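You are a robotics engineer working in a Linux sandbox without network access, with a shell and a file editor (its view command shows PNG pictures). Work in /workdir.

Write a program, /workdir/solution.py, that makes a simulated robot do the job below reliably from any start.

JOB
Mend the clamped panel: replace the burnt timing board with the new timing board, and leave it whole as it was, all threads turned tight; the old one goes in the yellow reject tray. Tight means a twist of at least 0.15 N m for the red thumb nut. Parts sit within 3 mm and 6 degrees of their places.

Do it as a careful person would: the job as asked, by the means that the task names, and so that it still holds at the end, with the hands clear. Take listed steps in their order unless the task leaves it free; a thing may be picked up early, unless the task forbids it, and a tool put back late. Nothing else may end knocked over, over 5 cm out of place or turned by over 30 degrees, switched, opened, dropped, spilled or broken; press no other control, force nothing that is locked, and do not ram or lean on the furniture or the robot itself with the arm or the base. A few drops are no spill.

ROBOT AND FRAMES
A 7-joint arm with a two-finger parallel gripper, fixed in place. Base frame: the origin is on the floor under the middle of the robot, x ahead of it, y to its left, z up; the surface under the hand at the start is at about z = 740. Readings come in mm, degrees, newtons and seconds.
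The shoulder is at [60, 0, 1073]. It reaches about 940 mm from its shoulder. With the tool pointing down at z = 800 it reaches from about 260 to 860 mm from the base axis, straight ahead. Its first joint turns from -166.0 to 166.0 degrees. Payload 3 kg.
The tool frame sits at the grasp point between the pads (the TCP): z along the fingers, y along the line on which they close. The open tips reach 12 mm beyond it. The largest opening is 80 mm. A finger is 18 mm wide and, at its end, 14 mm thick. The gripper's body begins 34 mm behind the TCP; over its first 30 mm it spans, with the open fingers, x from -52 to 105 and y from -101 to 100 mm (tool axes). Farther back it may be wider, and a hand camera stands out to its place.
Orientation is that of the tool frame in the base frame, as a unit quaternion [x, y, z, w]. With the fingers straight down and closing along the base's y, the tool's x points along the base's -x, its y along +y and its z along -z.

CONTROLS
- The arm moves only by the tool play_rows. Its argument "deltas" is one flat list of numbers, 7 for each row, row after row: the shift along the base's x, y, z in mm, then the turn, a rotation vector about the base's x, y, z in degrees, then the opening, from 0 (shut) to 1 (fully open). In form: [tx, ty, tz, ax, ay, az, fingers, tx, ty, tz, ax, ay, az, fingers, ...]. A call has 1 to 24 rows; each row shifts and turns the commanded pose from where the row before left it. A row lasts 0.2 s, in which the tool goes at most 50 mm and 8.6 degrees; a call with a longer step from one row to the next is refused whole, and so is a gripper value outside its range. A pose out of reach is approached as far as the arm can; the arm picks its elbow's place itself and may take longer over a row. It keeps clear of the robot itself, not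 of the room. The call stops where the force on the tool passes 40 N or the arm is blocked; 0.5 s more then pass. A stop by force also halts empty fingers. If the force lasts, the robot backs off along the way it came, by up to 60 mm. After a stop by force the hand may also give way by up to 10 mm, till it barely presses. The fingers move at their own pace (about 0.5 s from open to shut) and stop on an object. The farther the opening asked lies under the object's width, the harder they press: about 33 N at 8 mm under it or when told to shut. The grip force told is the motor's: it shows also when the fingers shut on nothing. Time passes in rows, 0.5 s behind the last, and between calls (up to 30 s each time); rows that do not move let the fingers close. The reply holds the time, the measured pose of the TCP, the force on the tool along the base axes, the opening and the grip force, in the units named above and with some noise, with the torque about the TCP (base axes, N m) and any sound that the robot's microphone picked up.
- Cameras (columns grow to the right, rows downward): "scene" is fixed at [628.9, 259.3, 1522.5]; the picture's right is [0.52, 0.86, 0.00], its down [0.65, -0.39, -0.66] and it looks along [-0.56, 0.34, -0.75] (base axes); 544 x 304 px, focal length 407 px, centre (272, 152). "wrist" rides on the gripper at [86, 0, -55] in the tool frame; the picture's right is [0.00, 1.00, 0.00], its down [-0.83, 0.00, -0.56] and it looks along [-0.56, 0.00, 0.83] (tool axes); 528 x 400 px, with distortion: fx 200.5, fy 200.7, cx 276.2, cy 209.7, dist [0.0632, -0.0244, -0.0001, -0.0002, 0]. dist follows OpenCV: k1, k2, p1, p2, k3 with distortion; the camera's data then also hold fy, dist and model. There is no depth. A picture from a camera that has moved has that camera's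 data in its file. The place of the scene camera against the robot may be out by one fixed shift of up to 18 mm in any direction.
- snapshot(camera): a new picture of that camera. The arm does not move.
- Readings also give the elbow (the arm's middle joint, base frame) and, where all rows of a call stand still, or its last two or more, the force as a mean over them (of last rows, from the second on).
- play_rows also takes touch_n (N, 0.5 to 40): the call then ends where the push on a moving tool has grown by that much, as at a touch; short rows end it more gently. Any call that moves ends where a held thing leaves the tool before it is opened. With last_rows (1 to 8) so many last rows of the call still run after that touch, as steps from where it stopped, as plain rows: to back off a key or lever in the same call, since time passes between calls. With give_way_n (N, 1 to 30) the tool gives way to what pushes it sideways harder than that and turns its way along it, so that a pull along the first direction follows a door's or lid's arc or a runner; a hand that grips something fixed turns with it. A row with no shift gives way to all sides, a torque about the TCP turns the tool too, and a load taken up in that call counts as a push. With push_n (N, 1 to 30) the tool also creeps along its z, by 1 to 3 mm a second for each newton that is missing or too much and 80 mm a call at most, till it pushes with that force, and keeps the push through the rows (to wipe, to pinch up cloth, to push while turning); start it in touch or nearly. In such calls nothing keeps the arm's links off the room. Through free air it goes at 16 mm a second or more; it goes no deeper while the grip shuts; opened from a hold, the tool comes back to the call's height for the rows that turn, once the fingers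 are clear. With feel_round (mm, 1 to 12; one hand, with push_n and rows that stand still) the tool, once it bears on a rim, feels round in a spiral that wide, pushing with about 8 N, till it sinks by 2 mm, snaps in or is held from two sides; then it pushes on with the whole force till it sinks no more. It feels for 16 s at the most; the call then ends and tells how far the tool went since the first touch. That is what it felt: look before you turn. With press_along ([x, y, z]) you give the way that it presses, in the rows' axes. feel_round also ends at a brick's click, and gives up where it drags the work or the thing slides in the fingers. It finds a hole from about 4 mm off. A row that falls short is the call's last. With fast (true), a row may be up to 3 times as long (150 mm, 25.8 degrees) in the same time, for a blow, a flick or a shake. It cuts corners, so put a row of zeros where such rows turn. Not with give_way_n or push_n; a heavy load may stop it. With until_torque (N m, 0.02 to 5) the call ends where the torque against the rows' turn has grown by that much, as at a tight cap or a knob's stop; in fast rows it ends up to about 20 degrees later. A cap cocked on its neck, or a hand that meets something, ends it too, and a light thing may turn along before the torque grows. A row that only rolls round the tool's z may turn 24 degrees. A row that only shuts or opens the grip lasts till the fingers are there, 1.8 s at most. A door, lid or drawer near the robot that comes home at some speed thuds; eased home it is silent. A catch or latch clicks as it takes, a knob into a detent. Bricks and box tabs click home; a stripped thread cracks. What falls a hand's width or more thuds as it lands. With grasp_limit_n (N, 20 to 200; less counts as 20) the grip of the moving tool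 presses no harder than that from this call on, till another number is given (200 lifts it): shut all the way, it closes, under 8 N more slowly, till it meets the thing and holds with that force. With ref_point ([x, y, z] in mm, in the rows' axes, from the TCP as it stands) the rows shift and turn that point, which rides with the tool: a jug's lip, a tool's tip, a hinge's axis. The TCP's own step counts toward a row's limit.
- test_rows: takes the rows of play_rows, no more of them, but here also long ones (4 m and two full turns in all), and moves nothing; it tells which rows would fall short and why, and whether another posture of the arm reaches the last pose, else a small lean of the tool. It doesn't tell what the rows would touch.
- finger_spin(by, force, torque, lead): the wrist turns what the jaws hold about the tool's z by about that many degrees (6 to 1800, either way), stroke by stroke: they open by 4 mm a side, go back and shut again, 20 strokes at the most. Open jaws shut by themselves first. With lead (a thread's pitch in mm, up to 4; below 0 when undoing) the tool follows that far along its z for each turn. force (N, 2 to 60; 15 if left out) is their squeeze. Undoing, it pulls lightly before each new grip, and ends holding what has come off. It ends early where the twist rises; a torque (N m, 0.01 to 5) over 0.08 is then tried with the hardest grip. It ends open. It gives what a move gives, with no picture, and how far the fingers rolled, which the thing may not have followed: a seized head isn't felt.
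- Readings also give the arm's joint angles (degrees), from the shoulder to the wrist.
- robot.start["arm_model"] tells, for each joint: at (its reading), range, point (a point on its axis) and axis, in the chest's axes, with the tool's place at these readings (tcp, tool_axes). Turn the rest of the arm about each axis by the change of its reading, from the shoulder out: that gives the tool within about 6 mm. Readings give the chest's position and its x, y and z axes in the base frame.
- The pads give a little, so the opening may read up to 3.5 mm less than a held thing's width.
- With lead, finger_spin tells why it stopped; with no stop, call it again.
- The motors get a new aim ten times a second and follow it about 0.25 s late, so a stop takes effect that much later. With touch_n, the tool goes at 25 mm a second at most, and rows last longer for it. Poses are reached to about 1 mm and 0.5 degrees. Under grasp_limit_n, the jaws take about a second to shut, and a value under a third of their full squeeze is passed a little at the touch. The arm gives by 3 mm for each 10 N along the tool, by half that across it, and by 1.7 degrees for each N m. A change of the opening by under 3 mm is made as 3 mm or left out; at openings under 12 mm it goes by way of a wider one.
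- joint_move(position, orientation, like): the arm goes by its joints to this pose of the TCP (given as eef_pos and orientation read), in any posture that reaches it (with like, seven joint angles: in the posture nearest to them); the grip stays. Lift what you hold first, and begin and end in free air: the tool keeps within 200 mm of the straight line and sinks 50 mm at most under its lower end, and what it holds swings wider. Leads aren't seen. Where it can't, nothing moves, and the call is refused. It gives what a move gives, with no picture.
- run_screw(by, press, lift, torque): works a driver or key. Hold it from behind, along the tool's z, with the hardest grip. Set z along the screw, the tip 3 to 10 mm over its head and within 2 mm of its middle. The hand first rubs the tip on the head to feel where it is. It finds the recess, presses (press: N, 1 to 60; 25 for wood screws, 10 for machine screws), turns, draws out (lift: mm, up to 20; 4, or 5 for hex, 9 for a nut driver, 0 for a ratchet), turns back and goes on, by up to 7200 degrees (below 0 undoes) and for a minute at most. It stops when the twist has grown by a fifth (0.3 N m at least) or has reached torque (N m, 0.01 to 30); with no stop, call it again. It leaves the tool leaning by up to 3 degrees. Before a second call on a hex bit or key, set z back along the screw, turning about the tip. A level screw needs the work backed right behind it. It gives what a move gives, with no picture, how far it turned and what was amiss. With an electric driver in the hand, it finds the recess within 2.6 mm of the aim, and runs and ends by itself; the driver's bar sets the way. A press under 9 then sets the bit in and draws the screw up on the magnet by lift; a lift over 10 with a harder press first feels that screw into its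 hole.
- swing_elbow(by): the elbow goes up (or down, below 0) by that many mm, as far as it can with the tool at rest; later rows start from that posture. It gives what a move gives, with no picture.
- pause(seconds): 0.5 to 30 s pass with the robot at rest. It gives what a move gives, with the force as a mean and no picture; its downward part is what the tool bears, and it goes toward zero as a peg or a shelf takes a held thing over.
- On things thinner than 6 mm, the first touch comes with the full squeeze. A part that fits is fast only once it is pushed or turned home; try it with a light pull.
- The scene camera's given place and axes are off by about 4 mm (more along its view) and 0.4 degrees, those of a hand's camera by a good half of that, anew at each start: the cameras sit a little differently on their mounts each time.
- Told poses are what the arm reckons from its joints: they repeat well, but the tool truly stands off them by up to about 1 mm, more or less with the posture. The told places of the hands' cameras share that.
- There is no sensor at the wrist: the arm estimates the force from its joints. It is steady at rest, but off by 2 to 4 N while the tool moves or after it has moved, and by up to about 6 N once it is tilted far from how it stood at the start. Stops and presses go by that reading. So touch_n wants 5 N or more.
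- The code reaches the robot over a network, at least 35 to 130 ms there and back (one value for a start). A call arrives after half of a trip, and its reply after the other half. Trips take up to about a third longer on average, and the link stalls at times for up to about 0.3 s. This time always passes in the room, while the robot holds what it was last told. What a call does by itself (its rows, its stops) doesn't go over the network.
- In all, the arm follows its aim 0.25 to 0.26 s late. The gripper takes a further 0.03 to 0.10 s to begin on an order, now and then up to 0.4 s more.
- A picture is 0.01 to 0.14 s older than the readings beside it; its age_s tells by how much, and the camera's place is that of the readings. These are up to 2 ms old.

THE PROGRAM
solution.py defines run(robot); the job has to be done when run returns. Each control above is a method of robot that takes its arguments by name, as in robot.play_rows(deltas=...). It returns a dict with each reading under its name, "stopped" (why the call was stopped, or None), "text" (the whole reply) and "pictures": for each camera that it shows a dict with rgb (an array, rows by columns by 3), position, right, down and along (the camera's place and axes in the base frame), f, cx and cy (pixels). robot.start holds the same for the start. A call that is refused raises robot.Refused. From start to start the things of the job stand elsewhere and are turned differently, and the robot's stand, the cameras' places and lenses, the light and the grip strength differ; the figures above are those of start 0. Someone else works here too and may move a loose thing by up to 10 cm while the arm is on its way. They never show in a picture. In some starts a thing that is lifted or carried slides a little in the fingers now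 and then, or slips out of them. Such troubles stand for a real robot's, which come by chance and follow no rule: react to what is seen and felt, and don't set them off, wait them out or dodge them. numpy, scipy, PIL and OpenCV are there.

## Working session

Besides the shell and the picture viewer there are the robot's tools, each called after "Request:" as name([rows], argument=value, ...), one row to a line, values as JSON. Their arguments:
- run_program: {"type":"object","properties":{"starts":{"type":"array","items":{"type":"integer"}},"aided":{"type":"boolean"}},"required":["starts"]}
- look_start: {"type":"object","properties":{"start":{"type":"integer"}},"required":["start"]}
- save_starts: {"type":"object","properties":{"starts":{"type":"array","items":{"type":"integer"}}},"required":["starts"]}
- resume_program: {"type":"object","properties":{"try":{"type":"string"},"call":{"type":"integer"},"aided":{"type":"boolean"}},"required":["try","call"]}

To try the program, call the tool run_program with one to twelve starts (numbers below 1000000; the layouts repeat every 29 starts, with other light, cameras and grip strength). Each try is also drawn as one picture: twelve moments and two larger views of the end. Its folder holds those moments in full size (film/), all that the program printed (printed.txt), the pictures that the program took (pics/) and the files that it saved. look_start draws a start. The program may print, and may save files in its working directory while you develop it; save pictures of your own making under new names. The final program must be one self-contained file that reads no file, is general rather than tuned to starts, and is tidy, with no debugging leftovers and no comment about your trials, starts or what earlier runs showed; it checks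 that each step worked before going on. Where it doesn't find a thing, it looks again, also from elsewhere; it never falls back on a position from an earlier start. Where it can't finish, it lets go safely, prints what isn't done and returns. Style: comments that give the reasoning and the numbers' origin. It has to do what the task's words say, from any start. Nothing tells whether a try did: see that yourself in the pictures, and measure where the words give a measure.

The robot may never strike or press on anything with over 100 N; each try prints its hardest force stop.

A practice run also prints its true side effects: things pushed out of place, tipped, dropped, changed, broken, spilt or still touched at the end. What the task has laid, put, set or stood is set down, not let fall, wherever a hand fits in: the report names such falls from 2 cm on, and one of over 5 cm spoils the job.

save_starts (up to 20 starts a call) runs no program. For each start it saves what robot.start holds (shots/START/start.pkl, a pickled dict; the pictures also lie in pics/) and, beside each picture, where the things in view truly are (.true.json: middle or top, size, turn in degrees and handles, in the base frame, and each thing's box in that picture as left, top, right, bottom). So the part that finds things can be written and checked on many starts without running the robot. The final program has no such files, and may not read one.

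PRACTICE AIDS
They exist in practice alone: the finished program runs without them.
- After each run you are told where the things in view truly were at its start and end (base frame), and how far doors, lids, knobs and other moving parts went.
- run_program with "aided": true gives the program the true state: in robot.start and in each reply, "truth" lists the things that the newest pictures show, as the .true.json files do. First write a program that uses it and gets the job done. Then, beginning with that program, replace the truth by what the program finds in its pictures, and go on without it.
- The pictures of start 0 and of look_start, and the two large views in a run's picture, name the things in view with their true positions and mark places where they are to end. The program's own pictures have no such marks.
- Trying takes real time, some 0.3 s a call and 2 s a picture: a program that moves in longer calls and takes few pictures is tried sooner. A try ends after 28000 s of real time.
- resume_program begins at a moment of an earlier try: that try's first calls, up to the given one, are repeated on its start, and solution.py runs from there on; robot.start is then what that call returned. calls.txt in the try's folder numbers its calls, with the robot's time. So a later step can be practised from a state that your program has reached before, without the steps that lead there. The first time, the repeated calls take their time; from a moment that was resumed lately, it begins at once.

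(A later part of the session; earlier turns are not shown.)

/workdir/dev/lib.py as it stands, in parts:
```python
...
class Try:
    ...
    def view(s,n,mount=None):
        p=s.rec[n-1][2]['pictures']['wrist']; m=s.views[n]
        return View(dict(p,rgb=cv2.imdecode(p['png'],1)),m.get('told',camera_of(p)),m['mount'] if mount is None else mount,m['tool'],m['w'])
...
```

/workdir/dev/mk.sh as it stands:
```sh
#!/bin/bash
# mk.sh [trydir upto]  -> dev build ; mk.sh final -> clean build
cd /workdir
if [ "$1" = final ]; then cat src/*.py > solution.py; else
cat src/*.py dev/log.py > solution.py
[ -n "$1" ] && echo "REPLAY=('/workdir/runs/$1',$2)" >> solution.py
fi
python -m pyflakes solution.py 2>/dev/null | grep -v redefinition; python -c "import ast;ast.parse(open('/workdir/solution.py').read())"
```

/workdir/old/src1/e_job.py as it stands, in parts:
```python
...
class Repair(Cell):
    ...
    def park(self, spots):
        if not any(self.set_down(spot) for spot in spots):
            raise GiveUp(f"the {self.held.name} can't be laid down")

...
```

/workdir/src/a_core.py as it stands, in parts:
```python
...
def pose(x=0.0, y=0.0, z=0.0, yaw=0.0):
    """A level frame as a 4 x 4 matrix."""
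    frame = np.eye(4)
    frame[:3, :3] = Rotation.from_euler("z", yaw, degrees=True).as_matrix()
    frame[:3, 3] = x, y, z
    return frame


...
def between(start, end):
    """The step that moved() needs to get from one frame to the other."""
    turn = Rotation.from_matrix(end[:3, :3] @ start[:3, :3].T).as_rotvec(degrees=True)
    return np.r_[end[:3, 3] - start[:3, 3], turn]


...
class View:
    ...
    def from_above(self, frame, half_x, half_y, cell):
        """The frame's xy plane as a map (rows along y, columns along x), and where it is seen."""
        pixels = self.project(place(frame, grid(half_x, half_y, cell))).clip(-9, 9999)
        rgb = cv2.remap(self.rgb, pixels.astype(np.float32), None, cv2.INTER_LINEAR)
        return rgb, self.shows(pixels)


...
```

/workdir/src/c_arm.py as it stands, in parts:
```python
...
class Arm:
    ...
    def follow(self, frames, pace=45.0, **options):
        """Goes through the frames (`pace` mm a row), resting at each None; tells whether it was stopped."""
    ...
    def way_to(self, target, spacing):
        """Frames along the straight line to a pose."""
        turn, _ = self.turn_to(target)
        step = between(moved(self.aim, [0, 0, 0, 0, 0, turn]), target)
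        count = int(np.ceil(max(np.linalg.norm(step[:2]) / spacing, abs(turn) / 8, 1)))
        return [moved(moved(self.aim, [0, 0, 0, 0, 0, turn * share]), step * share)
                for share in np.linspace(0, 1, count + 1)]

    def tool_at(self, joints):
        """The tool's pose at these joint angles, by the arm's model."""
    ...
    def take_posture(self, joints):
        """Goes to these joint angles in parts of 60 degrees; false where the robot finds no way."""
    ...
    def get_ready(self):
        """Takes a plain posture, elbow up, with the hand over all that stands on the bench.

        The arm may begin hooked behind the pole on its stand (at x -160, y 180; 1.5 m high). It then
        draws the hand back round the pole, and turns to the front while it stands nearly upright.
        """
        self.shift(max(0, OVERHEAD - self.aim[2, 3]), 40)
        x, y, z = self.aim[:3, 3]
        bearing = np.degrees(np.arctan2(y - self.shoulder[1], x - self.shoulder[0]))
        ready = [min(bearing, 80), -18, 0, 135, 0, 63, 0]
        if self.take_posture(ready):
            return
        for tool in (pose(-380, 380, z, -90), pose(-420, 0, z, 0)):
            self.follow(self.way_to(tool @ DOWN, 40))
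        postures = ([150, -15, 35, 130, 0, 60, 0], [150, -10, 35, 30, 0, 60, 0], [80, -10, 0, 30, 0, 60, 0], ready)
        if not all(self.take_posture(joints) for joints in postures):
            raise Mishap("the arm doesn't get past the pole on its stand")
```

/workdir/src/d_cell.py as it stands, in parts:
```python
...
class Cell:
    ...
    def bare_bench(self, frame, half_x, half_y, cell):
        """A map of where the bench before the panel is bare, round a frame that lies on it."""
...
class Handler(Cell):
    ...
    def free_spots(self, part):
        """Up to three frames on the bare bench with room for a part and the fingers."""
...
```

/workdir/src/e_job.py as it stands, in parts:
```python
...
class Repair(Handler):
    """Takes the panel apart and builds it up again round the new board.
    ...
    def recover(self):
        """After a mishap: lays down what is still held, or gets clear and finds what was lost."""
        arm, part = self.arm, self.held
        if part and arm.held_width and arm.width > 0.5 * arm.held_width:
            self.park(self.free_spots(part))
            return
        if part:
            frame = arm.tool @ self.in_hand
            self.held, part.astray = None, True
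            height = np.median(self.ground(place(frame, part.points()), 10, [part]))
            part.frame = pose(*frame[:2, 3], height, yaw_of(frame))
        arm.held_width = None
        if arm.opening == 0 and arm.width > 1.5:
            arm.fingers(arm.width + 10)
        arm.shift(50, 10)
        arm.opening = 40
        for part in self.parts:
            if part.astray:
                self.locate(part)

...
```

```bash
cd /workdir; python - <<'E'
p='src/c_arm.py'; s=open(p).read()
s=s.replace('''        if self.take_posture(ready):
            return
        for tool in''','''        if self.take_posture(ready):
            return
        way = self.way_to(self.tool_at(ready), 40)
        rows = [np.r_[between(one, other), 1] for one, other in zip(way, way[1:])]
        if "fall short" not in self.robot.test_rows(deltas=np.ravel(rows).tolist())["text"]:
            self.follow(way)
            return
        for tool in''')
open(p,'w').write(s)
p='src/e_job.py'; s=open(p).read()
s=s.replace("            self.park(self.free_spots(part))\n","            self.park(self.free_spots(part) or [part.frame])  # else back where it was taken from\n")
open(p,'w').write(s)
E
dev/mk.sh
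```

```text
(no output)
```

Request:
run_program(starts=[35,42,8,11,12,15,16,17,19,31,32,29], aided=true)

```text
start 35: the program ran to its end; ended at 794 s after 481 calls; force stops 0; side effects: none; picture: runs/027_start35/film.png
truly, at the start (base frame, mm): new timing board middle [330.0, 550.0, 761.0], turned -6.0 degrees; shield cover middle [80.0, 691.0, 789.0], turned 0.0 degrees; amber cable link middle [110.0, 673.0, 780.0], turned 0.0 degrees; red thumb nut middle [33.0, 713.0, 797.0], turned 0.0 degrees; red thumb nut middle [127.0, 713.0, 797.0], turned 0.0 degrees; yellow reject tray top [320.0, 733.0, 744.0], turned 180.0 degrees; board rest middle [330.0, 550.0, 749.0], turned -6.0 degrees; small brown carton left bottom flap middle [530.0, 543.0, 748.0], turned to 0.0 degrees (shut 90.0, open 0.0)
truly, at the end (base frame, mm): shield cover middle [80.0, 691.0, 789.0], turned 0.0 degrees; red thumb nut middle [33.0, 713.0, 797.0], turned 50.0 degrees; red thumb nut middle [127.0, 713.0, 797.0], turned 30.0 degrees; burnt timing board middle [317.0, 733.0, 747.0], turned 88.0 degrees; yellow reject tray top [320.0, 733.0, 744.0], turned 180.0 degrees; yellow reject tray middle [320.0, 733.0, 751.0], turned 0.0 degrees; timing board leaflet middle [195.0, 975.0, 873.0], turned -5.0 degrees; board rest middle [330.0, 550.0, 749.0], turned -6.0 degrees; clear lens middle [-138.0, 768.0, 755.0], turned 180.0 degrees; clear lens middle [-138.0, 813.0, 755.0], turned 180.0 degrees; push rivet middle [-138.0, 858.0, 751.0], turned 180.0 degrees; clear lens middle [-182.0, 768.0, 755.0], turned 180.0 degrees; corner guide middle [-138.0, 903.0, 760.0], turned 0.0 degrees; clear lens middle [-182.0, 813.0, 755.0], turned 180.0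 degrees; push rivet middle [-182.0, 858.0, 751.0], turned 180.0 degrees; pink parts mat middle [-182.0, 858.0, 745.0], turned 0.0 degrees
truly, parts that move: small brown carton left bottom flap turns from 90 (shut) to 0 (open) degrees: 0 at the start, 0 to 0 on the way, 0 at the end; small brown carton left wall turns from 90 (shut) to 0 (open) degrees: 2 at the start, 2 to 2 on the way, 2 at the end; small brown carton left top flap turns from 90 (shut) to 0 (open) degrees: 0 at the start, 0 to 0 on the way, 0 at the end; small brown carton front bottom flap turns from 90 (shut) to 0 (open) degrees: 0 at the start, 0 to 0 on the way, 0 at the end; small brown carton front top flap turns from 90 (shut) to 0 (open) degrees: 0 at the start, 0 to 0 on the way, 0 at the end
[299] While trying to plug in the right cable link: the right cable link has slid in the fingers.
end

start 42: the program ran to its end; ended at 331 s after 209 calls; force stops 0; side effects: none; picture: runs/027_start42/film.png
truly, at the start (base frame, mm): new timing board middle [214.0, 527.0, 761.0], turned 27.0 degrees; shield cover middle [30.0, 691.0, 789.0], turned 0.0 degrees; red thumb nut middle [-17.0, 713.0, 797.0], turned 0.0 degrees; red thumb nut middle [77.0, 713.0, 797.0], turned 0.0 degrees; yellow reject tray top [270.0, 733.0, 744.0], turned 180.0 degrees
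truly, at the end (base frame, mm): new timing board middle [214.0, 527.0, 761.0], turned 27.0 degrees; shield cover middle [-45.0, 541.0, 755.0], turned 0.0 degrees; amber cable link middle [0.0, 673.0, 780.0], turned 0.0 degrees; amber cable link middle [101.0, 553.0, 744.0], turned 0.0 degrees; red thumb nut middle [51.0, 497.0, 747.0], turned -42.0 degrees; red thumb nut middle [50.0, 577.0, 747.0], turned -9.0 degrees; burnt timing board middle [30.0, 703.0, 775.0], turned 0.0 degrees; yellow reject tray top [270.0, 733.0, 744.0], turned 180.0 degrees; board rest middle [214.0, 527.0, 749.0], turned 27.0 degrees; clear lens middle [-188.0, 768.0, 755.0], turned 180.0 degrees; yellow reject tray middle [270.0, 733.0, 751.0], turned 0.0 degrees; clear lens middle [-188.0, 813.0, 755.0], turned 180.0 degrees; clear lens middle [-232.0, 768.0, 755.0], turned 180.0 degrees; clear lens middle [-232.0, 813.0, 755.0], turned 180.0 degrees; push rivet middle [-188.0, 858.0, 751.0], turned 180.0 degrees; clear lens middle [-276.0, 768.0, 755.0], turned 180.0 degrees
truly, parts that move: small brown carton left wall turns from 90 (shut) to 0 (open) degrees: 2 at the start, 2 to 2 on the way, 2 at the end; small brown carton left top flap turns from 90 (shut) to 0 (open) degrees: 0 at the start, 0 to 0 on the way, 0 at the end; small brown carton left bottom flap turns from 90 (shut) to 0 (open) degrees: 0 at the start, 0 to 0 on the way, 0 at the end; small brown carton front bottom flap turns from 90 (shut) to 0 (open) degrees: 0 at the start, 0 to 0 on the way, 0 at the end; small brown carton front top flap turns from 90 (shut) to 0 (open) degrees: 0 at the start, 0 to 0 on the way, 0 at the end
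[209] Stopped: there is no room to lay the left cable link down. Not done: take off the left cable link; lay the burnt board in the reject tray; fit the new timing board; plug in the left cable link; plug in the right cable link; put the shield cover on; tighten the left thumb nut; tighten the right thumb nut.
end

start 8: the program ran to its end; ended at 775 s after 473 calls; force stops 0; side effects: none; picture: runs/027_start8/film.png
truly, at the start (base frame, mm): new timing board middle [299.0, 550.0, 761.0], turned 2.0 degrees; shield cover middle [30.0, 641.0, 789.0], turned 0.0 degrees; amber cable link middle [60.0, 623.0, 780.0], turned 0.0 degrees; red thumb nut middle [-17.0, 663.0, 797.0], turned 0.0 degrees; red thumb nut middle [77.0, 663.0, 797.0], turned 0.0 degrees; yellow reject tray top [270.0, 683.0, 744.0], turned 180.0 degrees; board rest middle [299.0, 550.0, 749.0], turned 2.0 degrees; small brown carton left bottom flap middle [480.0, 493.0, 748.0], turned to 0.0 degrees (shut 90.0, open 0.0); small brown carton front bottom flap middle [515.0, 489.0, 742.0], turned to 0.0 degrees (shut 90.0, open 0.0); small brown carton left wall middle [480.0, 573.0, 748.0], turned to 2.0 degrees (shut 90.0, open 0.0); yellow reject tray middle [270.0, 683.0, 751.0], turned 0.0 degrees
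truly, at the end (base frame, mm): shield cover middle [30.0, 642.0, 789.0], turned 0.0 degrees; red thumb nut middle [-17.0, 663.0, 797.0], turned 28.0 degrees; red thumb nut middle [77.0, 663.0, 797.0], turned 52.0 degrees; burnt timing board middle [268.0, 682.0, 747.0], turned 88.0 degrees; yellow reject tray top [270.0, 683.0, 744.0], turned 180.0 degrees; yellow reject tray middle [270.0, 683.0, 751.0], turned 0.0 degrees; timing board leaflet middle [124.0, 941.0, 873.0], turned 13.0 degrees; board rest middle [299.0, 550.0, 749.0], turned 2.0 degrees; clear lens middle [-188.0, 718.0, 755.0], turned 180.0 degrees; clear lens middle [-188.0, 763.0, 755.0], turned 180.0 degrees; push rivet middle [-188.0, 808.0, 751.0], turned 180.0 degrees; clear lens middle [-232.0, 718.0, 755.0], turned 180.0 degrees; corner guide middle [-188.0, 853.0, 760.0], turned 0.0 degrees; clear lens middle [-232.0, 763.0, 755.0], turned 180.0 degrees; push rivet middle [-232.0, 808.0, 751.0], turned 180.0 degrees; pink parts mat middle [-232.0, 808.0, 745.0], turned 0.0 degrees
truly, parts that move: small brown carton left bottom flap turns from 90 (shut) to 0 (open) degrees: 0 at the start, 0 to 0 on the way, 0 at the end; small brown carton front bottom flap turns from 90 (shut) to 0 (open) degrees: 0 at the start, 0 to 0 on the way, 0 at the end; small brown carton left wall turns from 90 (shut) to 0 (open) degrees: 2 at the start, 2 to 2 on the way, 2 at the end; small brown carton left top flap turns from 90 (shut) to 0 (open) degrees: 0 at the start, 0 to 0 on the way, 0 at the end; small brown carton front top flap turns from 90 (shut) to 0 (open) degrees: 0 at the start, 0 to 0 on the way, 0 at the end; small brown carton back top flap turns from 90 (shut) to 0 (open) degrees: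 0 at the start, 0 to 0 on the way, 0 at the end; small brown carton back wall turns from 90 (shut) to 0 (open) degrees: 178 at the start, 178 to 178 on the way, 178 at the end
[311] While trying to put the shield cover on: it slipped out of the fingers.
end

start 11: the program ran to its end; ended at 500 s after 337 calls; force stops 0; side effects: none; picture: runs/027_start11/film.png
truly, at the start (base frame, mm): new timing board middle [363.0, 584.0, 761.0], turned 5.0 degrees; shield cover middle [80.0, 691.0, 789.0], turned 0.0 degrees; amber cable link middle [50.0, 673.0, 780.0], turned 0.0 degrees; amber cable link middle [110.0, 673.0, 780.0], turned 0.0 degrees; red thumb nut middle [33.0, 713.0, 797.0], turned 0.0 degrees; red thumb nut middle [127.0, 713.0, 797.0], turned 0.0 degrees; yellow reject tray top [320.0, 733.0, 744.0], turned -180.0 degrees
truly, at the end (base frame, mm): new timing board middle [82.0, 703.0, 785.0], turned 0.0 degrees; shield cover middle [4.0, 540.0, 755.0], turned 0.0 degrees; amber cable link middle [189.0, 554.0, 744.0], turned 0.0 degrees; amber cable link middle [150.0, 554.0, 744.0], turned 0.0 degrees; red thumb nut middle [100.0, 497.0, 747.0], turned -43.0 degrees; red thumb nut middle [100.0, 579.0, 747.0], turned -50.0 degrees; burnt timing board middle [318.0, 731.0, 747.0], turned 89.0 degrees; yellow reject tray top [320.0, 733.0, 744.0], turned -180.0 degrees; clear lens middle [-138.0, 768.0, 755.0], turned -180.0 degrees; clear lens middle [-138.0, 813.0, 755.0], turned -180.0 degrees; clear lens middle [-182.0, 768.0, 755.0], turned -180.0 degrees; push rivet middle [-138.0, 858.0, 751.0], turned -180.0 degrees; clear lens middle [-182.0, 813.0, 755.0], turned -180.0 degrees; yellow reject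 tray middle [320.0, 733.0, 751.0], turned 0.0 degrees; corner guide middle [-138.0, 903.0, 760.0], turned 0.0 degrees; clear lens middle [-226.0, 768.0, 755.0], turned -180.0 degrees
truly, parts that move: small brown carton left bottom flap turns from 90 (shut) to 0 (open) degrees: 0 at the start, 0 to 0 on the way, 0 at the end; small brown carton left wall turns from 90 (shut) to 0 (open) degrees: 2 at the start, 2 to 2 on the way, 2 at the end; small brown carton left top flap turns from 90 (shut) to 0 (open) degrees: 0 at the start, 0 to 0 on the way, 0 at the end; small brown carton front bottom flap turns from 90 (shut) to 0 (open) degrees: 0 at the start, 0 to 0 on the way, 0 at the end; small brown carton front top flap turns from 90 (shut) to 0 (open) degrees: 0 at the start, 0 to 0 on the way, 0 at the end
[259] While trying to fit the new timing board: the new timing board doesn't sit in its place.
[323] While trying to fit the new timing board: the new timing board doesn't go in.
[337] Stopped: the new timing board can't be laid down. Not done: fit the new timing board; plug in the left cable link; plug in the right cable link; put the shield cover on; tighten the left thumb nut; tighten the right thumb nut.
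end

start 12: the program ran to its end; ended at 731 s after 464 calls; force stops 0; side effects: none; picture: runs/027_start12/film.png
truly, at the start (base frame, mm): new timing board middle [250.0, 462.0, 761.0], turned -9.0 degrees; shield cover middle [80.0, 641.0, 789.0], turned 0.0 degrees; amber cable link middle [50.0, 623.0, 780.0], turned 0.0 degrees; amber cable link middle [110.0, 623.0, 780.0], turned 0.0 degrees; red thumb nut middle [33.0, 663.0, 797.0], turned 0.0 degrees; red thumb nut middle [127.0, 663.0, 797.0], turned 0.0 degrees; yellow reject tray top [320.0, 683.0, 744.0], turned 180.0 degrees; board rest middle [250.0, 462.0, 749.0], turned -9.0 degrees
truly, at the end (base frame, mm): shield cover middle [80.0, 641.0, 789.0], turned 0.0 degrees; amber cable link middle [50.0, 623.0, 780.0], turned 0.0 degrees; amber cable link middle [110.0, 623.0, 780.0], turned 0.0 degrees; red thumb nut middle [33.0, 663.0, 797.0], turned 88.0 degrees; red thumb nut middle [127.0, 663.0, 797.0], turned 47.0 degrees; burnt timing board middle [318.0, 682.0, 747.0], turned 88.0 degrees; yellow reject tray top [320.0, 683.0, 744.0], turned 180.0 degrees; timing board leaflet middle [225.0, 893.0, 873.0], turned -2.0 degrees; yellow reject tray middle [320.0, 683.0, 751.0], turned 0.0 degrees; board rest middle [250.0, 462.0, 749.0], turned -9.0 degrees; clear lens middle [-138.0, 718.0, 755.0], turned 180.0 degrees; clear lens middle [-138.0, 763.0, 755.0], turned 180.0 degrees; push rivet middle [-138.0, 808.0, 751.0], turned 180.0 degrees; clear lens middle [-182.0, 718.0, 755.0], turned 180.0 degrees; corner guide middle [-138.0, 853.0, 760.0], turned 0.0 degrees; clear lens middle [-182.0, 763.0, 755.0], turned 180.0 degrees
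truly, parts that move: small brown carton left bottom flap turns from 90 (shut) to 0 (open) degrees: 0 at the start, 0 to 0 on the way, 0 at the end; small brown carton left wall turns from 90 (shut) to 0 (open) degrees: 2 at the start, 2 to 2 on the way, 2 at the end; small brown carton left top flap turns from 90 (shut) to 0 (open) degrees: 0 at the start, 0 to 0 on the way, 0 at the end; small brown carton front bottom flap turns from 90 (shut) to 0 (open) degrees: 0 at the start, 0 to 0 on the way, 0 at the end; small brown carton front top flap turns from 90 (shut) to 0 (open) degrees: 0 at the start, 0 to 0 on the way, 0 at the end
[287] While trying to plug in the right cable link: the right cable link has slid in the fingers.
end

start 15: the program ran to its end; ended at 340 s after 206 calls; force stops 0; side effects: none; picture: runs/027_start15/film.png
truly, at the start (base frame, mm): new timing board middle [357.0, 476.0, 761.0], turned 19.0 degrees; shield cover middle [180.0, 641.0, 789.0], turned 0.0 degrees; red thumb nut middle [133.0, 663.0, 797.0], turned 0.0 degrees; red thumb nut middle [227.0, 663.0, 797.0], turned 0.0 degrees; yellow reject tray top [420.0, 683.0, 744.0], turned 180.0 degrees; board rest middle [357.0, 476.0, 749.0], turned 19.0 degrees; yellow reject tray middle [420.0, 683.0, 751.0], turned 0.0 degrees; small brown carton left bottom flap middle [630.0, 493.0, 748.0], turned to 0.0 degrees (shut 90.0, open 0.0)
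truly, at the end (base frame, mm): new timing board middle [357.0, 476.0, 761.0], turned 19.0 degrees; shield cover middle [108.0, 491.0, 755.0], turned 0.0 degrees; amber cable link middle [150.0, 623.0, 780.0], turned 0.0 degrees; amber cable link middle [251.0, 503.0, 744.0], turned 0.0 degrees; red thumb nut middle [202.0, 449.0, 747.0], turned -50.0 degrees; red thumb nut middle [201.0, 529.0, 747.0], turned -43.0 degrees; burnt timing board middle [180.0, 653.0, 775.0], turned 0.0 degrees; yellow reject tray top [420.0, 683.0, 744.0], turned 180.0 degrees; board rest middle [357.0, 476.0, 749.0], turned 19.0 degrees; clear lens middle [-38.0, 718.0, 755.0], turned 180.0 degrees; yellow reject tray middle [420.0, 683.0, 751.0], turned 0.0 degrees; clear lens middle [-38.0, 763.0, 755.0], turned 180.0 degrees; clear lens middle [-82.0, 718.0, 755.0], turned 180.0 degrees; clear lens middle [-82.0, 763.0, 755.0], turned 180.0 degrees; push rivet middle [-38.0, 808.0, 751.0], turned 180.0 degrees; clear lens middle [-126.0, 718.0, 755.0], turned 180.0 degrees
truly, parts that move: small brown carton left bottom flap turns from 90 (shut) to 0 (open) degrees: 0 at the start, 0 to 0 on the way, 0 at the end; small brown carton left wall turns from 90 (shut) to 0 (open) degrees: 2 at the start, 2 to 2 on the way, 2 at the end; small brown carton left top flap turns from 90 (shut) to 0 (open) degrees: 0 at the start, 0 to 0 on the way, 0 at the end; small brown carton front top flap turns from 90 (shut) to 0 (open) degrees: 0 at the start, 0 to 0 on the way, 0 at the end; small brown carton front bottom flap turns from 90 (shut) to 0 (open) degrees: 0 at the start, 0 to 0 on the way, 0 at the end
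[206] Stopped: there is no room to lay the left cable link down. Not done: take off the left cable link; lay the burnt board in the reject tray; fit the new timing board; plug in the left cable link; plug in the right cable link; put the shield cover on; tighten the left thumb nut; tighten the right thumb nut.
end

start 16: the program ran to its end; ended at 323 s after 206 calls; force stops 0; side effects: none; picture: runs/027_start16/film.png
truly, at the start (base frame, mm): new timing board middle [159.0, 538.0, 761.0], turned -10.0 degrees; shield cover middle [30.0, 691.0, 789.0], turned 0.0 degrees; red thumb nut middle [-17.0, 713.0, 797.0], turned 0.0 degrees; red thumb nut middle [77.0, 713.0, 797.0], turned 0.0 degrees; yellow reject tray top [270.0, 733.0, 744.0], turned -180.0 degrees; board rest middle [159.0, 538.0, 749.0], turned -10.0 degrees
truly, at the end (base frame, mm): new timing board middle [159.0, 538.0, 761.0], turned -10.0 degrees; shield cover middle [-46.0, 541.0, 755.0], turned 0.0 degrees; amber cable link middle [0.0, 673.0, 780.0], turned 0.0 degrees; amber cable link middle [259.0, 553.0, 744.0], turned 0.0 degrees; red thumb nut middle [51.0, 496.0, 747.0], turned -46.0 degrees; red thumb nut middle [51.0, 577.0, 747.0], turned -38.0 degrees; burnt timing board middle [30.0, 703.0, 775.0], turned 0.0 degrees; yellow reject tray top [270.0, 733.0, 744.0], turned -180.0 degrees; board rest middle [159.0, 538.0, 749.0], turned -10.0 degrees; clear lens middle [-188.0, 768.0, 755.0], turned -180.0 degrees; yellow reject tray middle [270.0, 733.0, 751.0], turned 0.0 degrees; clear lens middle [-188.0, 813.0, 755.0], turned -180.0 degrees; clear lens middle [-232.0, 768.0, 755.0], turned -180.0 degrees; clear lens middle [-232.0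, 813.0, 755.0], turned -180.0 degrees; push rivet middle [-188.0, 858.0, 751.0], turned -180.0 degrees; clear lens middle [-276.0, 768.0, 755.0], turned -180.0 degrees
truly, parts that move: small brown carton left bottom flap turns from 90 (shut) to 0 (open) degrees: 0 at the start, 0 to 0 on the way, 0 at the end; small brown carton left wall turns from 90 (shut) to 0 (open) degrees: 2 at the start, 2 to 2 on the way, 2 at the end; small brown carton left top flap turns from 90 (shut) to 0 (open) degrees: 0 at the start, 0 to 0 on the way, 0 at the end; small brown carton front bottom flap turns from 90 (shut) to 0 (open) degrees: 0 at the start, 0 to 0 on the way, 0 at the end; small brown carton front top flap turns from 90 (shut) to 0 (open) degrees: 0 at the start, 0 to 0 on the way, 0 at the end; small brown carton back bottom flap turns from 90 (shut) to 0 (open) degrees: 0 at the start, 0 to 0 on the way, 0 at the end
[206] Stopped: there is no room to lay the left cable link down. Not done: take off the left cable link; lay the burnt board in the reject tray; fit the new timing board; plug in the left cable link; plug in the right cable link; put the shield cover on; tighten the left thumb nut; tighten the right thumb nut.
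end

start 17: the program ran to its end; ended at 724 s after 471 calls; force stops 0; side effects: none; picture: runs/027_start17/film.png
truly, at the start (base frame, mm): new timing board middle [247.0, 530.0, 761.0], turned 24.0 degrees; shield cover middle [30.0, 641.0, 789.0], turned 0.0 degrees; amber cable link middle [60.0, 623.0, 780.0], turned 0.0 degrees; red thumb nut middle [-17.0, 663.0, 797.0], turned 0.0 degrees; red thumb nut middle [77.0, 663.0, 797.0], turned 0.0 degrees; yellow reject tray top [270.0, 683.0, 744.0], turned -180.0 degrees; small brown carton left bottom flap middle [480.0, 493.0, 748.0], turned to 0.0 degrees (shut 90.0, open 0.0); board rest middle [247.0, 530.0, 749.0], turned 24.0 degrees; small brown carton front bottom flap middle [515.0, 489.0, 742.0], turned to 0.0 degrees (shut 90.0, open 0.0); small brown carton left wall middle [480.0, 573.0, 748.0], turned to 2.0 degrees (shut 90.0, open 0.0); small brown carton middle [515.0, 573.0, 742.0], turned 0.0 degrees; small brown carton left top flap middle [480.0, 653.0, 748.0], turned to 0.0 degrees (shut 90.0, open 0.0); yellow reject tray middle [270.0, 683.0, 751.0], turned 0.0 degrees; small brown carton front top flap middle [515.0, 657.0, 742.0], turned to 0.0 degrees (shut 90.0, open 0.0); small brown carton back bottom flap middle [665.0, 489.0, 751.0], turned to 0.0 degrees (shut 90.0, open 0.0); small brown carton back wall middle [665.0, 573.0, 751.0], turned to 178.0 degrees (shut 90.0, open 0.0)
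truly, at the end (base frame, mm): shield cover middle [29.0, 641.0, 789.0], turned 0.0 degrees; amber cable link middle [60.0, 623.0, 780.0], turned 0.0 degrees; red thumb nut middle [-17.0, 663.0, 797.0], turned 43.0 degrees; red thumb nut middle [77.0, 663.0, 797.0], turned 48.0 degrees; burnt timing board middle [268.0, 680.0, 747.0], turned 88.0 degrees; yellow reject tray top [270.0, 683.0, 744.0], turned 180.0 degrees; timing board leaflet middle [117.0, 914.0, 873.0], turned 5.0 degrees; yellow reject tray middle [270.0, 683.0, 751.0], turned 0.0 degrees; board rest middle [247.0, 530.0, 749.0], turned 24.0 degrees; clear lens middle [-188.0, 718.0, 755.0], turned -180.0 degrees; clear lens middle [-188.0, 763.0, 755.0], turned -180.0 degrees; push rivet middle [-188.0, 808.0, 751.0], turned -180.0 degrees; clear lens middle [-232.0, 718.0, 755.0], turned -180.0 degrees; corner guide middle [-188.0, 853.0, 760.0], turned 0.0 degrees; clear lens middle [-232.0, 763.0, 755.0], turned -180.0 degrees; push rivet middle [-232.0, 808.0, 751.0], turned -180.0 degrees
truly, parts that move: small brown carton left bottom flap turns from 90 (shut) to 0 (open) degrees: 0 at the start, 0 to 0 on the way, 0 at the end; small brown carton front bottom flap turns from 90 (shut) to 0 (open) degrees: 0 at the start, 0 to 0 on the way, 0 at the end; small brown carton left wall turns from 90 (shut) to 0 (open) degrees: 2 at the start, 2 to 2 on the way, 2 at the end; small brown carton left top flap turns from 90 (shut) to 0 (open) degrees: 0 at the start, 0 to 0 on the way, 0 at the end; small brown carton front top flap turns from 90 (shut) to 0 (open) degrees: 0 at the start, 0 to 0 on the way, 0 at the end; small brown carton back bottom flap turns from 90 (shut) to 0 (open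) degrees: 0 at the start, 0 to 0 on the way, 0 at the end; small brown carton back wall turns from 90 (shut) to 0 (open) degrees: 178 at the start, 178 to 178 on the way, 178 at the end
[263] While trying to fit the new timing board: it slipped out of the fingers.
end

start 19: the program ran to its end; ended at 750 s after 457 calls; force stops 0; side effects: none; picture: runs/027_start19/film.png
truly, at the start (base frame, mm): new timing board middle [426.0, 457.0, 761.0], turned -6.0 degrees; shield cover middle [180.0, 591.0, 789.0], turned 0.0 degrees; amber cable link middle [210.0, 573.0, 780.0], turned 0.0 degrees; red thumb nut middle [133.0, 613.0, 797.0], turned 0.0 degrees; red thumb nut middle [227.0, 613.0, 797.0], turned 0.0 degrees; yellow reject tray top [420.0, 633.0, 744.0], turned -180.0 degrees
truly, at the end (base frame, mm): shield cover middle [180.0, 592.0, 789.0], turned 0.0 degrees; red thumb nut middle [133.0, 613.0, 797.0], turned 61.0 degrees; red thumb nut middle [227.0, 613.0, 797.0], turned 51.0 degrees; burnt timing board middle [418.0, 631.0, 747.0], turned 87.0 degrees; yellow reject tray top [420.0, 633.0, 744.0], turned -180.0 degrees; yellow reject tray middle [420.0, 633.0, 751.0], turned 0.0 degrees; timing board leaflet middle [265.0, 899.0, 873.0], turned 7.0 degrees; board rest middle [426.0, 457.0, 749.0], turned -6.0 degrees; clear lens middle [-38.0, 668.0, 755.0], turned -180.0 degrees; clear lens middle [-38.0, 713.0, 755.0], turned -180.0 degrees; push rivet middle [-38.0, 758.0, 751.0], turned -180.0 degrees; clear lens middle [-82.0, 668.0, 755.0], turned -180.0 degrees; corner guide middle [-38.0, 803.0, 760.0], turned 0.0 degrees; clear lens middle [-82.0, 713.0, 755.0], turned -180.0 degrees; push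 rivet middle [-82.0, 758.0, 751.0], turned -180.0 degrees; pink parts mat middle [-82.0, 758.0, 745.0], turned 0.0 degrees
truly, parts that move: small brown carton left bottom flap turns from 90 (shut) to 0 (open) degrees: 0 at the start, 0 to 0 on the way, 0 at the end; small brown carton left wall turns from 90 (shut) to 0 (open) degrees: 2 at the start, 2 to 2 on the way, 2 at the end; small brown carton left top flap turns from 90 (shut) to 0 (open) degrees: 0 at the start, 0 to 0 on the way, 0 at the end; small brown carton front bottom flap turns from 90 (shut) to 0 (open) degrees: 0 at the start, 0 to 0 on the way, 0 at the end; small brown carton front top flap turns from 90 (shut) to 0 (open) degrees: 0 at the start, 0 to 0 on the way, 0 at the end
end

start 31: the program ran to its end; ended at 772 s after 493 calls; force stops 0; side effects: none; picture: runs/027_start31/film.png
truly, at the start (base frame, mm): new timing board middle [647.0, 212.0, 761.0], turned -13.0 degrees; shield cover middle [546.0, 503.0, 789.0], turned -45.0 degrees; amber cable link middle [511.0, 511.0, 780.0], turned -45.0 degrees; amber cable link middle [554.0, 469.0, 780.0], turned -45.0 degrees; red thumb nut middle [528.0, 552.0, 797.0], turned -45.0 degrees; red thumb nut middle [594.0, 485.0, 797.0], turned -45.0 degrees; yellow reject tray top [745.0, 363.0, 744.0], turned 135.0 degrees; board rest middle [647.0, 212.0, 749.0], turned -13.0 degrees; small brown carton left bottom flap middle [759.0, 80.0, 748.0], turned to 0.0 degrees (shut 90.0, open 0.0); small brown carton front bottom flap middle [781.0, 52.0, 742.0], turned to 0.0 degrees (shut 90.0, open 0.0); small brown carton left wall middle [815.0, 137.0, 748.0], turned to 2.0 degrees (shut 90.0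, open 0.0); yellow reject tray middle [745.0, 363.0, 751.0], turned -45.0 degrees; small brown carton middle [840.0, 112.0, 742.0], turned -45.0 degrees; small brown carton left top flap middle [872.0, 193.0, 748.0], turned to 0.0 degrees (shut 90.0, open 0.0)
truly, at the end (base frame, mm): shield cover middle [546.0, 503.0, 789.0], turned -45.0 degrees; red thumb nut middle [528.0, 552.0, 797.0], turned 35.0 degrees; red thumb nut middle [594.0, 485.0, 797.0], turned -5.0 degrees; burnt timing board middle [740.0, 363.0, 747.0], turned 43.0 degrees; yellow reject tray top [745.0, 363.0, 744.0], turned 135.0 degrees; timing board leaflet middle [800.0, 599.0, 873.0], turned -49.0 degrees; yellow reject tray middle [745.0, 363.0, 751.0], turned -45.0 degrees; clear lens middle [445.0, 711.0, 755.0], turned 135.0 degrees; clear lens middle [477.0, 743.0, 755.0], turned 135.0 degrees; board rest middle [647.0, 212.0, 749.0], turned -13.0 degrees; push rivet middle [509.0, 775.0, 751.0], turned 135.0 degrees; clear lens middle [414.0, 742.0, 755.0], turned 135.0 degrees; corner guide middle [541.0, 807.0, 760.0], turned -45.0 degrees; clear lens middle [446.0, 774.0, 755.0], turned 135.0 degrees; push rivet middle [478.0, 806.0, 751.0], turned 135.0 degrees; pink parts mat middle [478.0, 806.0, 745.0], turned -45.0 degrees
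truly, parts that move: small brown carton left bottom flap turns from 90 (shut) to 0 (open) degrees: 0 at the start, 0 to 0 on the way, 0 at the end; small brown carton front bottom flap turns from 90 (shut) to 0 (open) degrees: 0 at the start, 0 to 0 on the way, 0 at the end; small brown carton left wall turns from 90 (shut) to 0 (open) degrees: 2 at the start, 2 to 2 on the way, 2 at the end; small brown carton left top flap turns from 90 (shut) to 0 (open) degrees: 0 at the start, 0 to 0 on the way, 0 at the end; small brown carton front top flap turns from 90 (shut) to 0 (open) degrees: 0 at the start, 0 to 0 on the way, 0 at the end
[262] While trying to fit the new timing board: the new timing board doesn't sit in its place.
[277] While trying to plug in the left cable link: the left cable link has slid in the fingers.
[314] While trying to plug in the right cable link: the right cable link has slid in the fingers.
end

start 32: the program ran to its end; ended at 333 s after 204 calls; force stops 0; side effects: none; picture: runs/027_start32/film.png
truly, at the start (base frame, mm): new timing board middle [364.0, 433.0, 761.0], turned 0.0 degrees; shield cover middle [180.0, 591.0, 789.0], turned 0.0 degrees; amber cable link middle [150.0, 573.0, 780.0], turned 0.0 degrees; amber cable link middle [210.0, 573.0, 780.0], turned 0.0 degrees; red thumb nut middle [133.0, 613.0, 797.0], turned 0.0 degrees; red thumb nut middle [227.0, 613.0, 797.0], turned 0.0 degrees; yellow reject tray top [420.0, 633.0, 744.0], turned 180.0 degrees; clear lens middle [-82.0, 668.0, 755.0], turned 180.0 degrees; clear lens middle [-38.0, 668.0, 755.0], turned 180.0 degrees; clear lens middle [-126.0, 668.0, 755.0], turned 180.0 degrees; clear lens middle [-82.0, 713.0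, 755.0], turned 180.0 degrees; clear lens middle [-38.0, 713.0, 755.0], turned 180.0 degrees; clear lens middle [-126.0, 713.0, 755.0], turned 180.0 degrees; push rivet middle [-82.0, 758.0, 751.0], turned 180.0 degrees; push rivet middle [-38.0, 758.0, 751.0], turned 180.0 degrees
truly, at the end (base frame, mm): new timing board middle [364.0, 433.0, 761.0], turned 0.0 degrees; shield cover middle [104.0, 441.0, 755.0], turned 0.0 degrees; amber cable link middle [150.0, 573.0, 780.0], turned 0.0 degrees; amber cable link middle [252.0, 453.0, 744.0], turned 0.0 degrees; red thumb nut middle [201.0, 399.0, 747.0], turned -39.0 degrees; red thumb nut middle [201.0, 479.0, 747.0], turned -43.0 degrees; burnt timing board middle [180.0, 603.0, 775.0], turned 0.0 degrees; yellow reject tray top [420.0, 633.0, 744.0], turned 180.0 degrees; board rest middle [364.0, 433.0, 749.0], turned 0.0 degrees; clear lens middle [-38.0, 668.0, 755.0], turned 180.0 degrees; yellow reject tray middle [420.0, 633.0, 751.0], turned 0.0 degrees; clear lens middle [-38.0, 713.0, 755.0], turned 180.0 degrees; clear lens middle [-82.0, 668.0, 755.0], turned 180.0 degrees; clear lens middle [-82.0, 713.0, 755.0], turned 180.0 degrees; push rivet middle [-38.0, 758.0, 751.0], turned 180.0 degrees; clear lens middle [-126.0, 668.0, 755.0], turned 180.0 degrees
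truly, parts that move: small brown carton left bottom flap turns from 90 (shut) to 0 (open) degrees: 0 at the start, 0 to 0 on the way, 0 at the end; small brown carton left wall turns from 90 (shut) to 0 (open) degrees: 2 at the start, 2 to 2 on the way, 2 at the end; small brown carton left top flap turns from 90 (shut) to 0 (open) degrees: 0 at the start, 0 to 0 on the way, 0 at the end; small brown carton front top flap turns from 90 (shut) to 0 (open) degrees: 0 at the start, 0 to 0 on the way, 0 at the end; small brown carton front bottom flap turns from 90 (shut) to 0 (open) degrees: 0 at the start, 0 to 0 on the way, 0 at the end
[204] Stopped: there is no room to lay the left cable link down. Not done: take off the left cable link; lay the burnt board in the reject tray; fit the new timing board; plug in the left cable link; plug in the right cable link; put the shield cover on; tighten the left thumb nut; tighten the right thumb nut.
end

start 29: the program ran to its end; ended at 745 s after 458 calls; force stops 0; side effects: none; picture: runs/027_start29/film.png
truly, at the start (base frame, mm): new timing board middle [318.0, 466.0, 761.0], turned -12.0 degrees; shield cover middle [80.0, 591.0, 789.0], turned 0.0 degrees; red thumb nut middle [33.0, 613.0, 797.0], turned 0.0 degrees; red thumb nut middle [127.0, 613.0, 797.0], turned 0.0 degrees; yellow reject tray top [320.0, 633.0, 744.0], turned -180.0 degrees; board rest middle [318.0, 466.0, 749.0], turned -12.0 degrees; yellow reject tray middle [320.0, 633.0, 751.0], turned 0.0 degrees; clear lens middle [-138.0, 668.0, 755.0], turned -180.0 degrees
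truly, at the end (base frame, mm): shield cover middle [81.0, 592.0, 789.0], turned 0.0 degrees; red thumb nut middle [33.0, 613.0, 797.0], turned 30.0 degrees; red thumb nut middle [127.0, 613.0, 797.0], turned 58.0 degrees; burnt timing board middle [317.0, 630.0, 747.0], turned 88.0 degrees; yellow reject tray top [320.0, 633.0, 744.0], turned -180.0 degrees; timing board leaflet middle [155.0, 863.0, 873.0], turned 2.0 degrees; yellow reject tray middle [320.0, 633.0, 751.0], turned 0.0 degrees; board rest middle [318.0, 466.0, 749.0], turned -12.0 degrees; clear lens middle [-138.0, 668.0, 755.0], turned -180.0 degrees; clear lens middle [-138.0, 713.0, 755.0], turned -180.0 degrees; push rivet middle [-138.0, 758.0, 751.0], turned -180.0 degrees; clear lens middle [-182.0, 668.0, 755.0], turned -180.0 degrees; corner guide middle [-138.0, 803.0, 760.0], turned 0.0 degrees; clear lens middle [-182.0, 713.0, 755.0], turned -180.0 degrees; push rivet middle [-182.0, 758.0, 751.0], turned -180.0 degrees; pink parts mat middle [-182.0, 758.0, 745.0], turned 0.0 degrees
truly, parts that move: small brown carton left wall turns from 90 (shut) to 0 (open) degrees: 2 at the start, 2 to 2 on the way, 2 at the end; small brown carton left top flap turns from 90 (shut) to 0 (open) degrees: 0 at the start, 0 to 0 on the way, 0 at the end; small brown carton left bottom flap turns from 90 (shut) to 0 (open) degrees: 0 at the start, 0 to 0 on the way, 0 at the end; small brown carton front bottom flap turns from 90 (shut) to 0 (open) degrees: 0 at the start, 0 to 0 on the way, 0 at the end; small brown carton front top flap turns from 90 (shut) to 0 (open) degrees: 0 at the start, 0 to 0 on the way, 0 at the end
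end
```

```bash
cd /workdir; cat dev/lib.py; cat > dev/bare.py <<'E'
exec(open('/workdir/dev/lib.py').read())
import sys,types
out=[]
for name in sys.argv[1:]:
    name,_,n=name.partition(':'); t=Try(name); n=int(n) if n else max(t.views); v=t.view(n); d=t.views[n]
    job=Repair(types.SimpleNamespace(start=t.start)); job.panel=d['panel']
    for p in job.parts: p.frame=d['parts'][p.name]
    job.look_from=lambda *a: v
    area=job.panel@pose(0,-190); bare=job.bare_bench(area,330,90,2.0)
    rgb,seen=v.from_above(area,330,110,1.0); rgb=(rgb*1.3).clip(0,255)*(0.3+0.7*seen[...,None])
    m=np.zeros(seen.shape,np.uint8); m[20:201]=cv2.resize(bare.astype(np.uint8),(661,181),interpolation=0)
    cv2.drawContours(rgb,cv2.findContours(m,cv2.RETR_LIST,cv2.CHAIN_APPROX_NONE)[0],-1,(0,255,0),1)
    out.append(rgb[::-1,:,::-1])
while len(out)%2: out.append(out[0]*0)
cv2.imwrite('/workdir/pics/m.png',np.vstack([np.hstack(out[i:i+2]) for i in range(0,len(out),2)]))
E
python dev/bare.py 027_start42 027_start15 027_start16 027_start32
```

```text
import sys,pickle,json,glob
sys.path.insert(0,'/workdir/dev')
from PIL import Image
for f in sorted(glob.glob('/workdir/src/*.py')): exec(compile(open(f).read(),f,'exec'))
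def ld(f):
    if f.endswith('.pkl'): return pickle.load(open(f,'rb'))
    d=json.load(open(f[:-4]+'.json')); d['rgb']=np.array(Image.open(f).convert('RGB')); return d
TC=np.eye(4); 
_a=np.radians(34.1)
TC[:3]=np.column_stack([[0,1,0],[-np.cos(_a),0,-np.sin(_a)],[-np.sin(_a),0,np.cos(_a)],[86,0,-55]])
def mkview(f,mount=np.zeros(6),w=80):
    d=ld(f); c=camera_of(d); return View(d,c,mount,c@inverse(TC),w)
def draw(v,items,sc=2,crop=None,label=''):
    im=cv2.resize((255*(v.rgb/255)**0.75).astype(np.uint8),None,fx=sc,fy=sc,interpolation=cv2.INTER_CUBIC)
    cs,_=cv2.findContours(cv2.resize(1-v.clear,None,fx=sc,fy=sc,interpolation=0),cv2.RETR_LIST,cv2.CHAIN_APPROX_SIMPLE); cv2.drawContours(im,cs,-1,(255,255,0),1)
    for outl,fr in items:
        eye=place(inverse(fr),v.camera[:3,3])
        for o in outl:
            p=o.points.copy(); fa=np.sum((eye-p)*o.normals,1)>0
            if o.wall: p[fa,2]-=o.wall
            if o.wall is None: p=p[~fa]
            for u in v.project(place(fr,p)).clip(-99,3000): cv2.circle(im,tuple(np.round(((u+.5)*sc-.5)*16).astype(int).tolist()),14,(0,255,0),-1,cv2.LINE_AA,4)
    if crop: im=np.ascontiguousarray(im[int(crop[1]*sc):int(crop[3]*sc),int(crop[0]*sc):int(crop[2]*sc)])
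    cv2.putText(im,label,(4,14),0,0.5,(255,255,255),1)
    return im
from geo import save
np.set_printoptions(precision=2,suppress=True,linewidth=200)
class Try:
    def __init__(s,name):
        d=pickle.load(open(f'/workdir/runs/{name}/rec.pkl','rb')); s.rec=d['rec']; s.views=d['views']; s.start=d['start']
    def view(s,n,mount=None):
        p=s.rec[n-1][2]['pictures']['wrist']; m=s.views[n]
        return View(dict(p,rgb=cv2.imdecode(p['png'],1)),m.get('told',camera_of(p)),m['mount'] if mount is None else mount,m['tool'],m['w'])
    def truth(s,n): return s.rec[n-1][2].get('truth')
    def between(s,a,b): return [n for n in s.views if a<=n<=b][ WARN:0@0.522] global loadsave.cpp:1063 imwrite_ Unsupported depth image for selected encoder is fallbacked to CV_8U.
```

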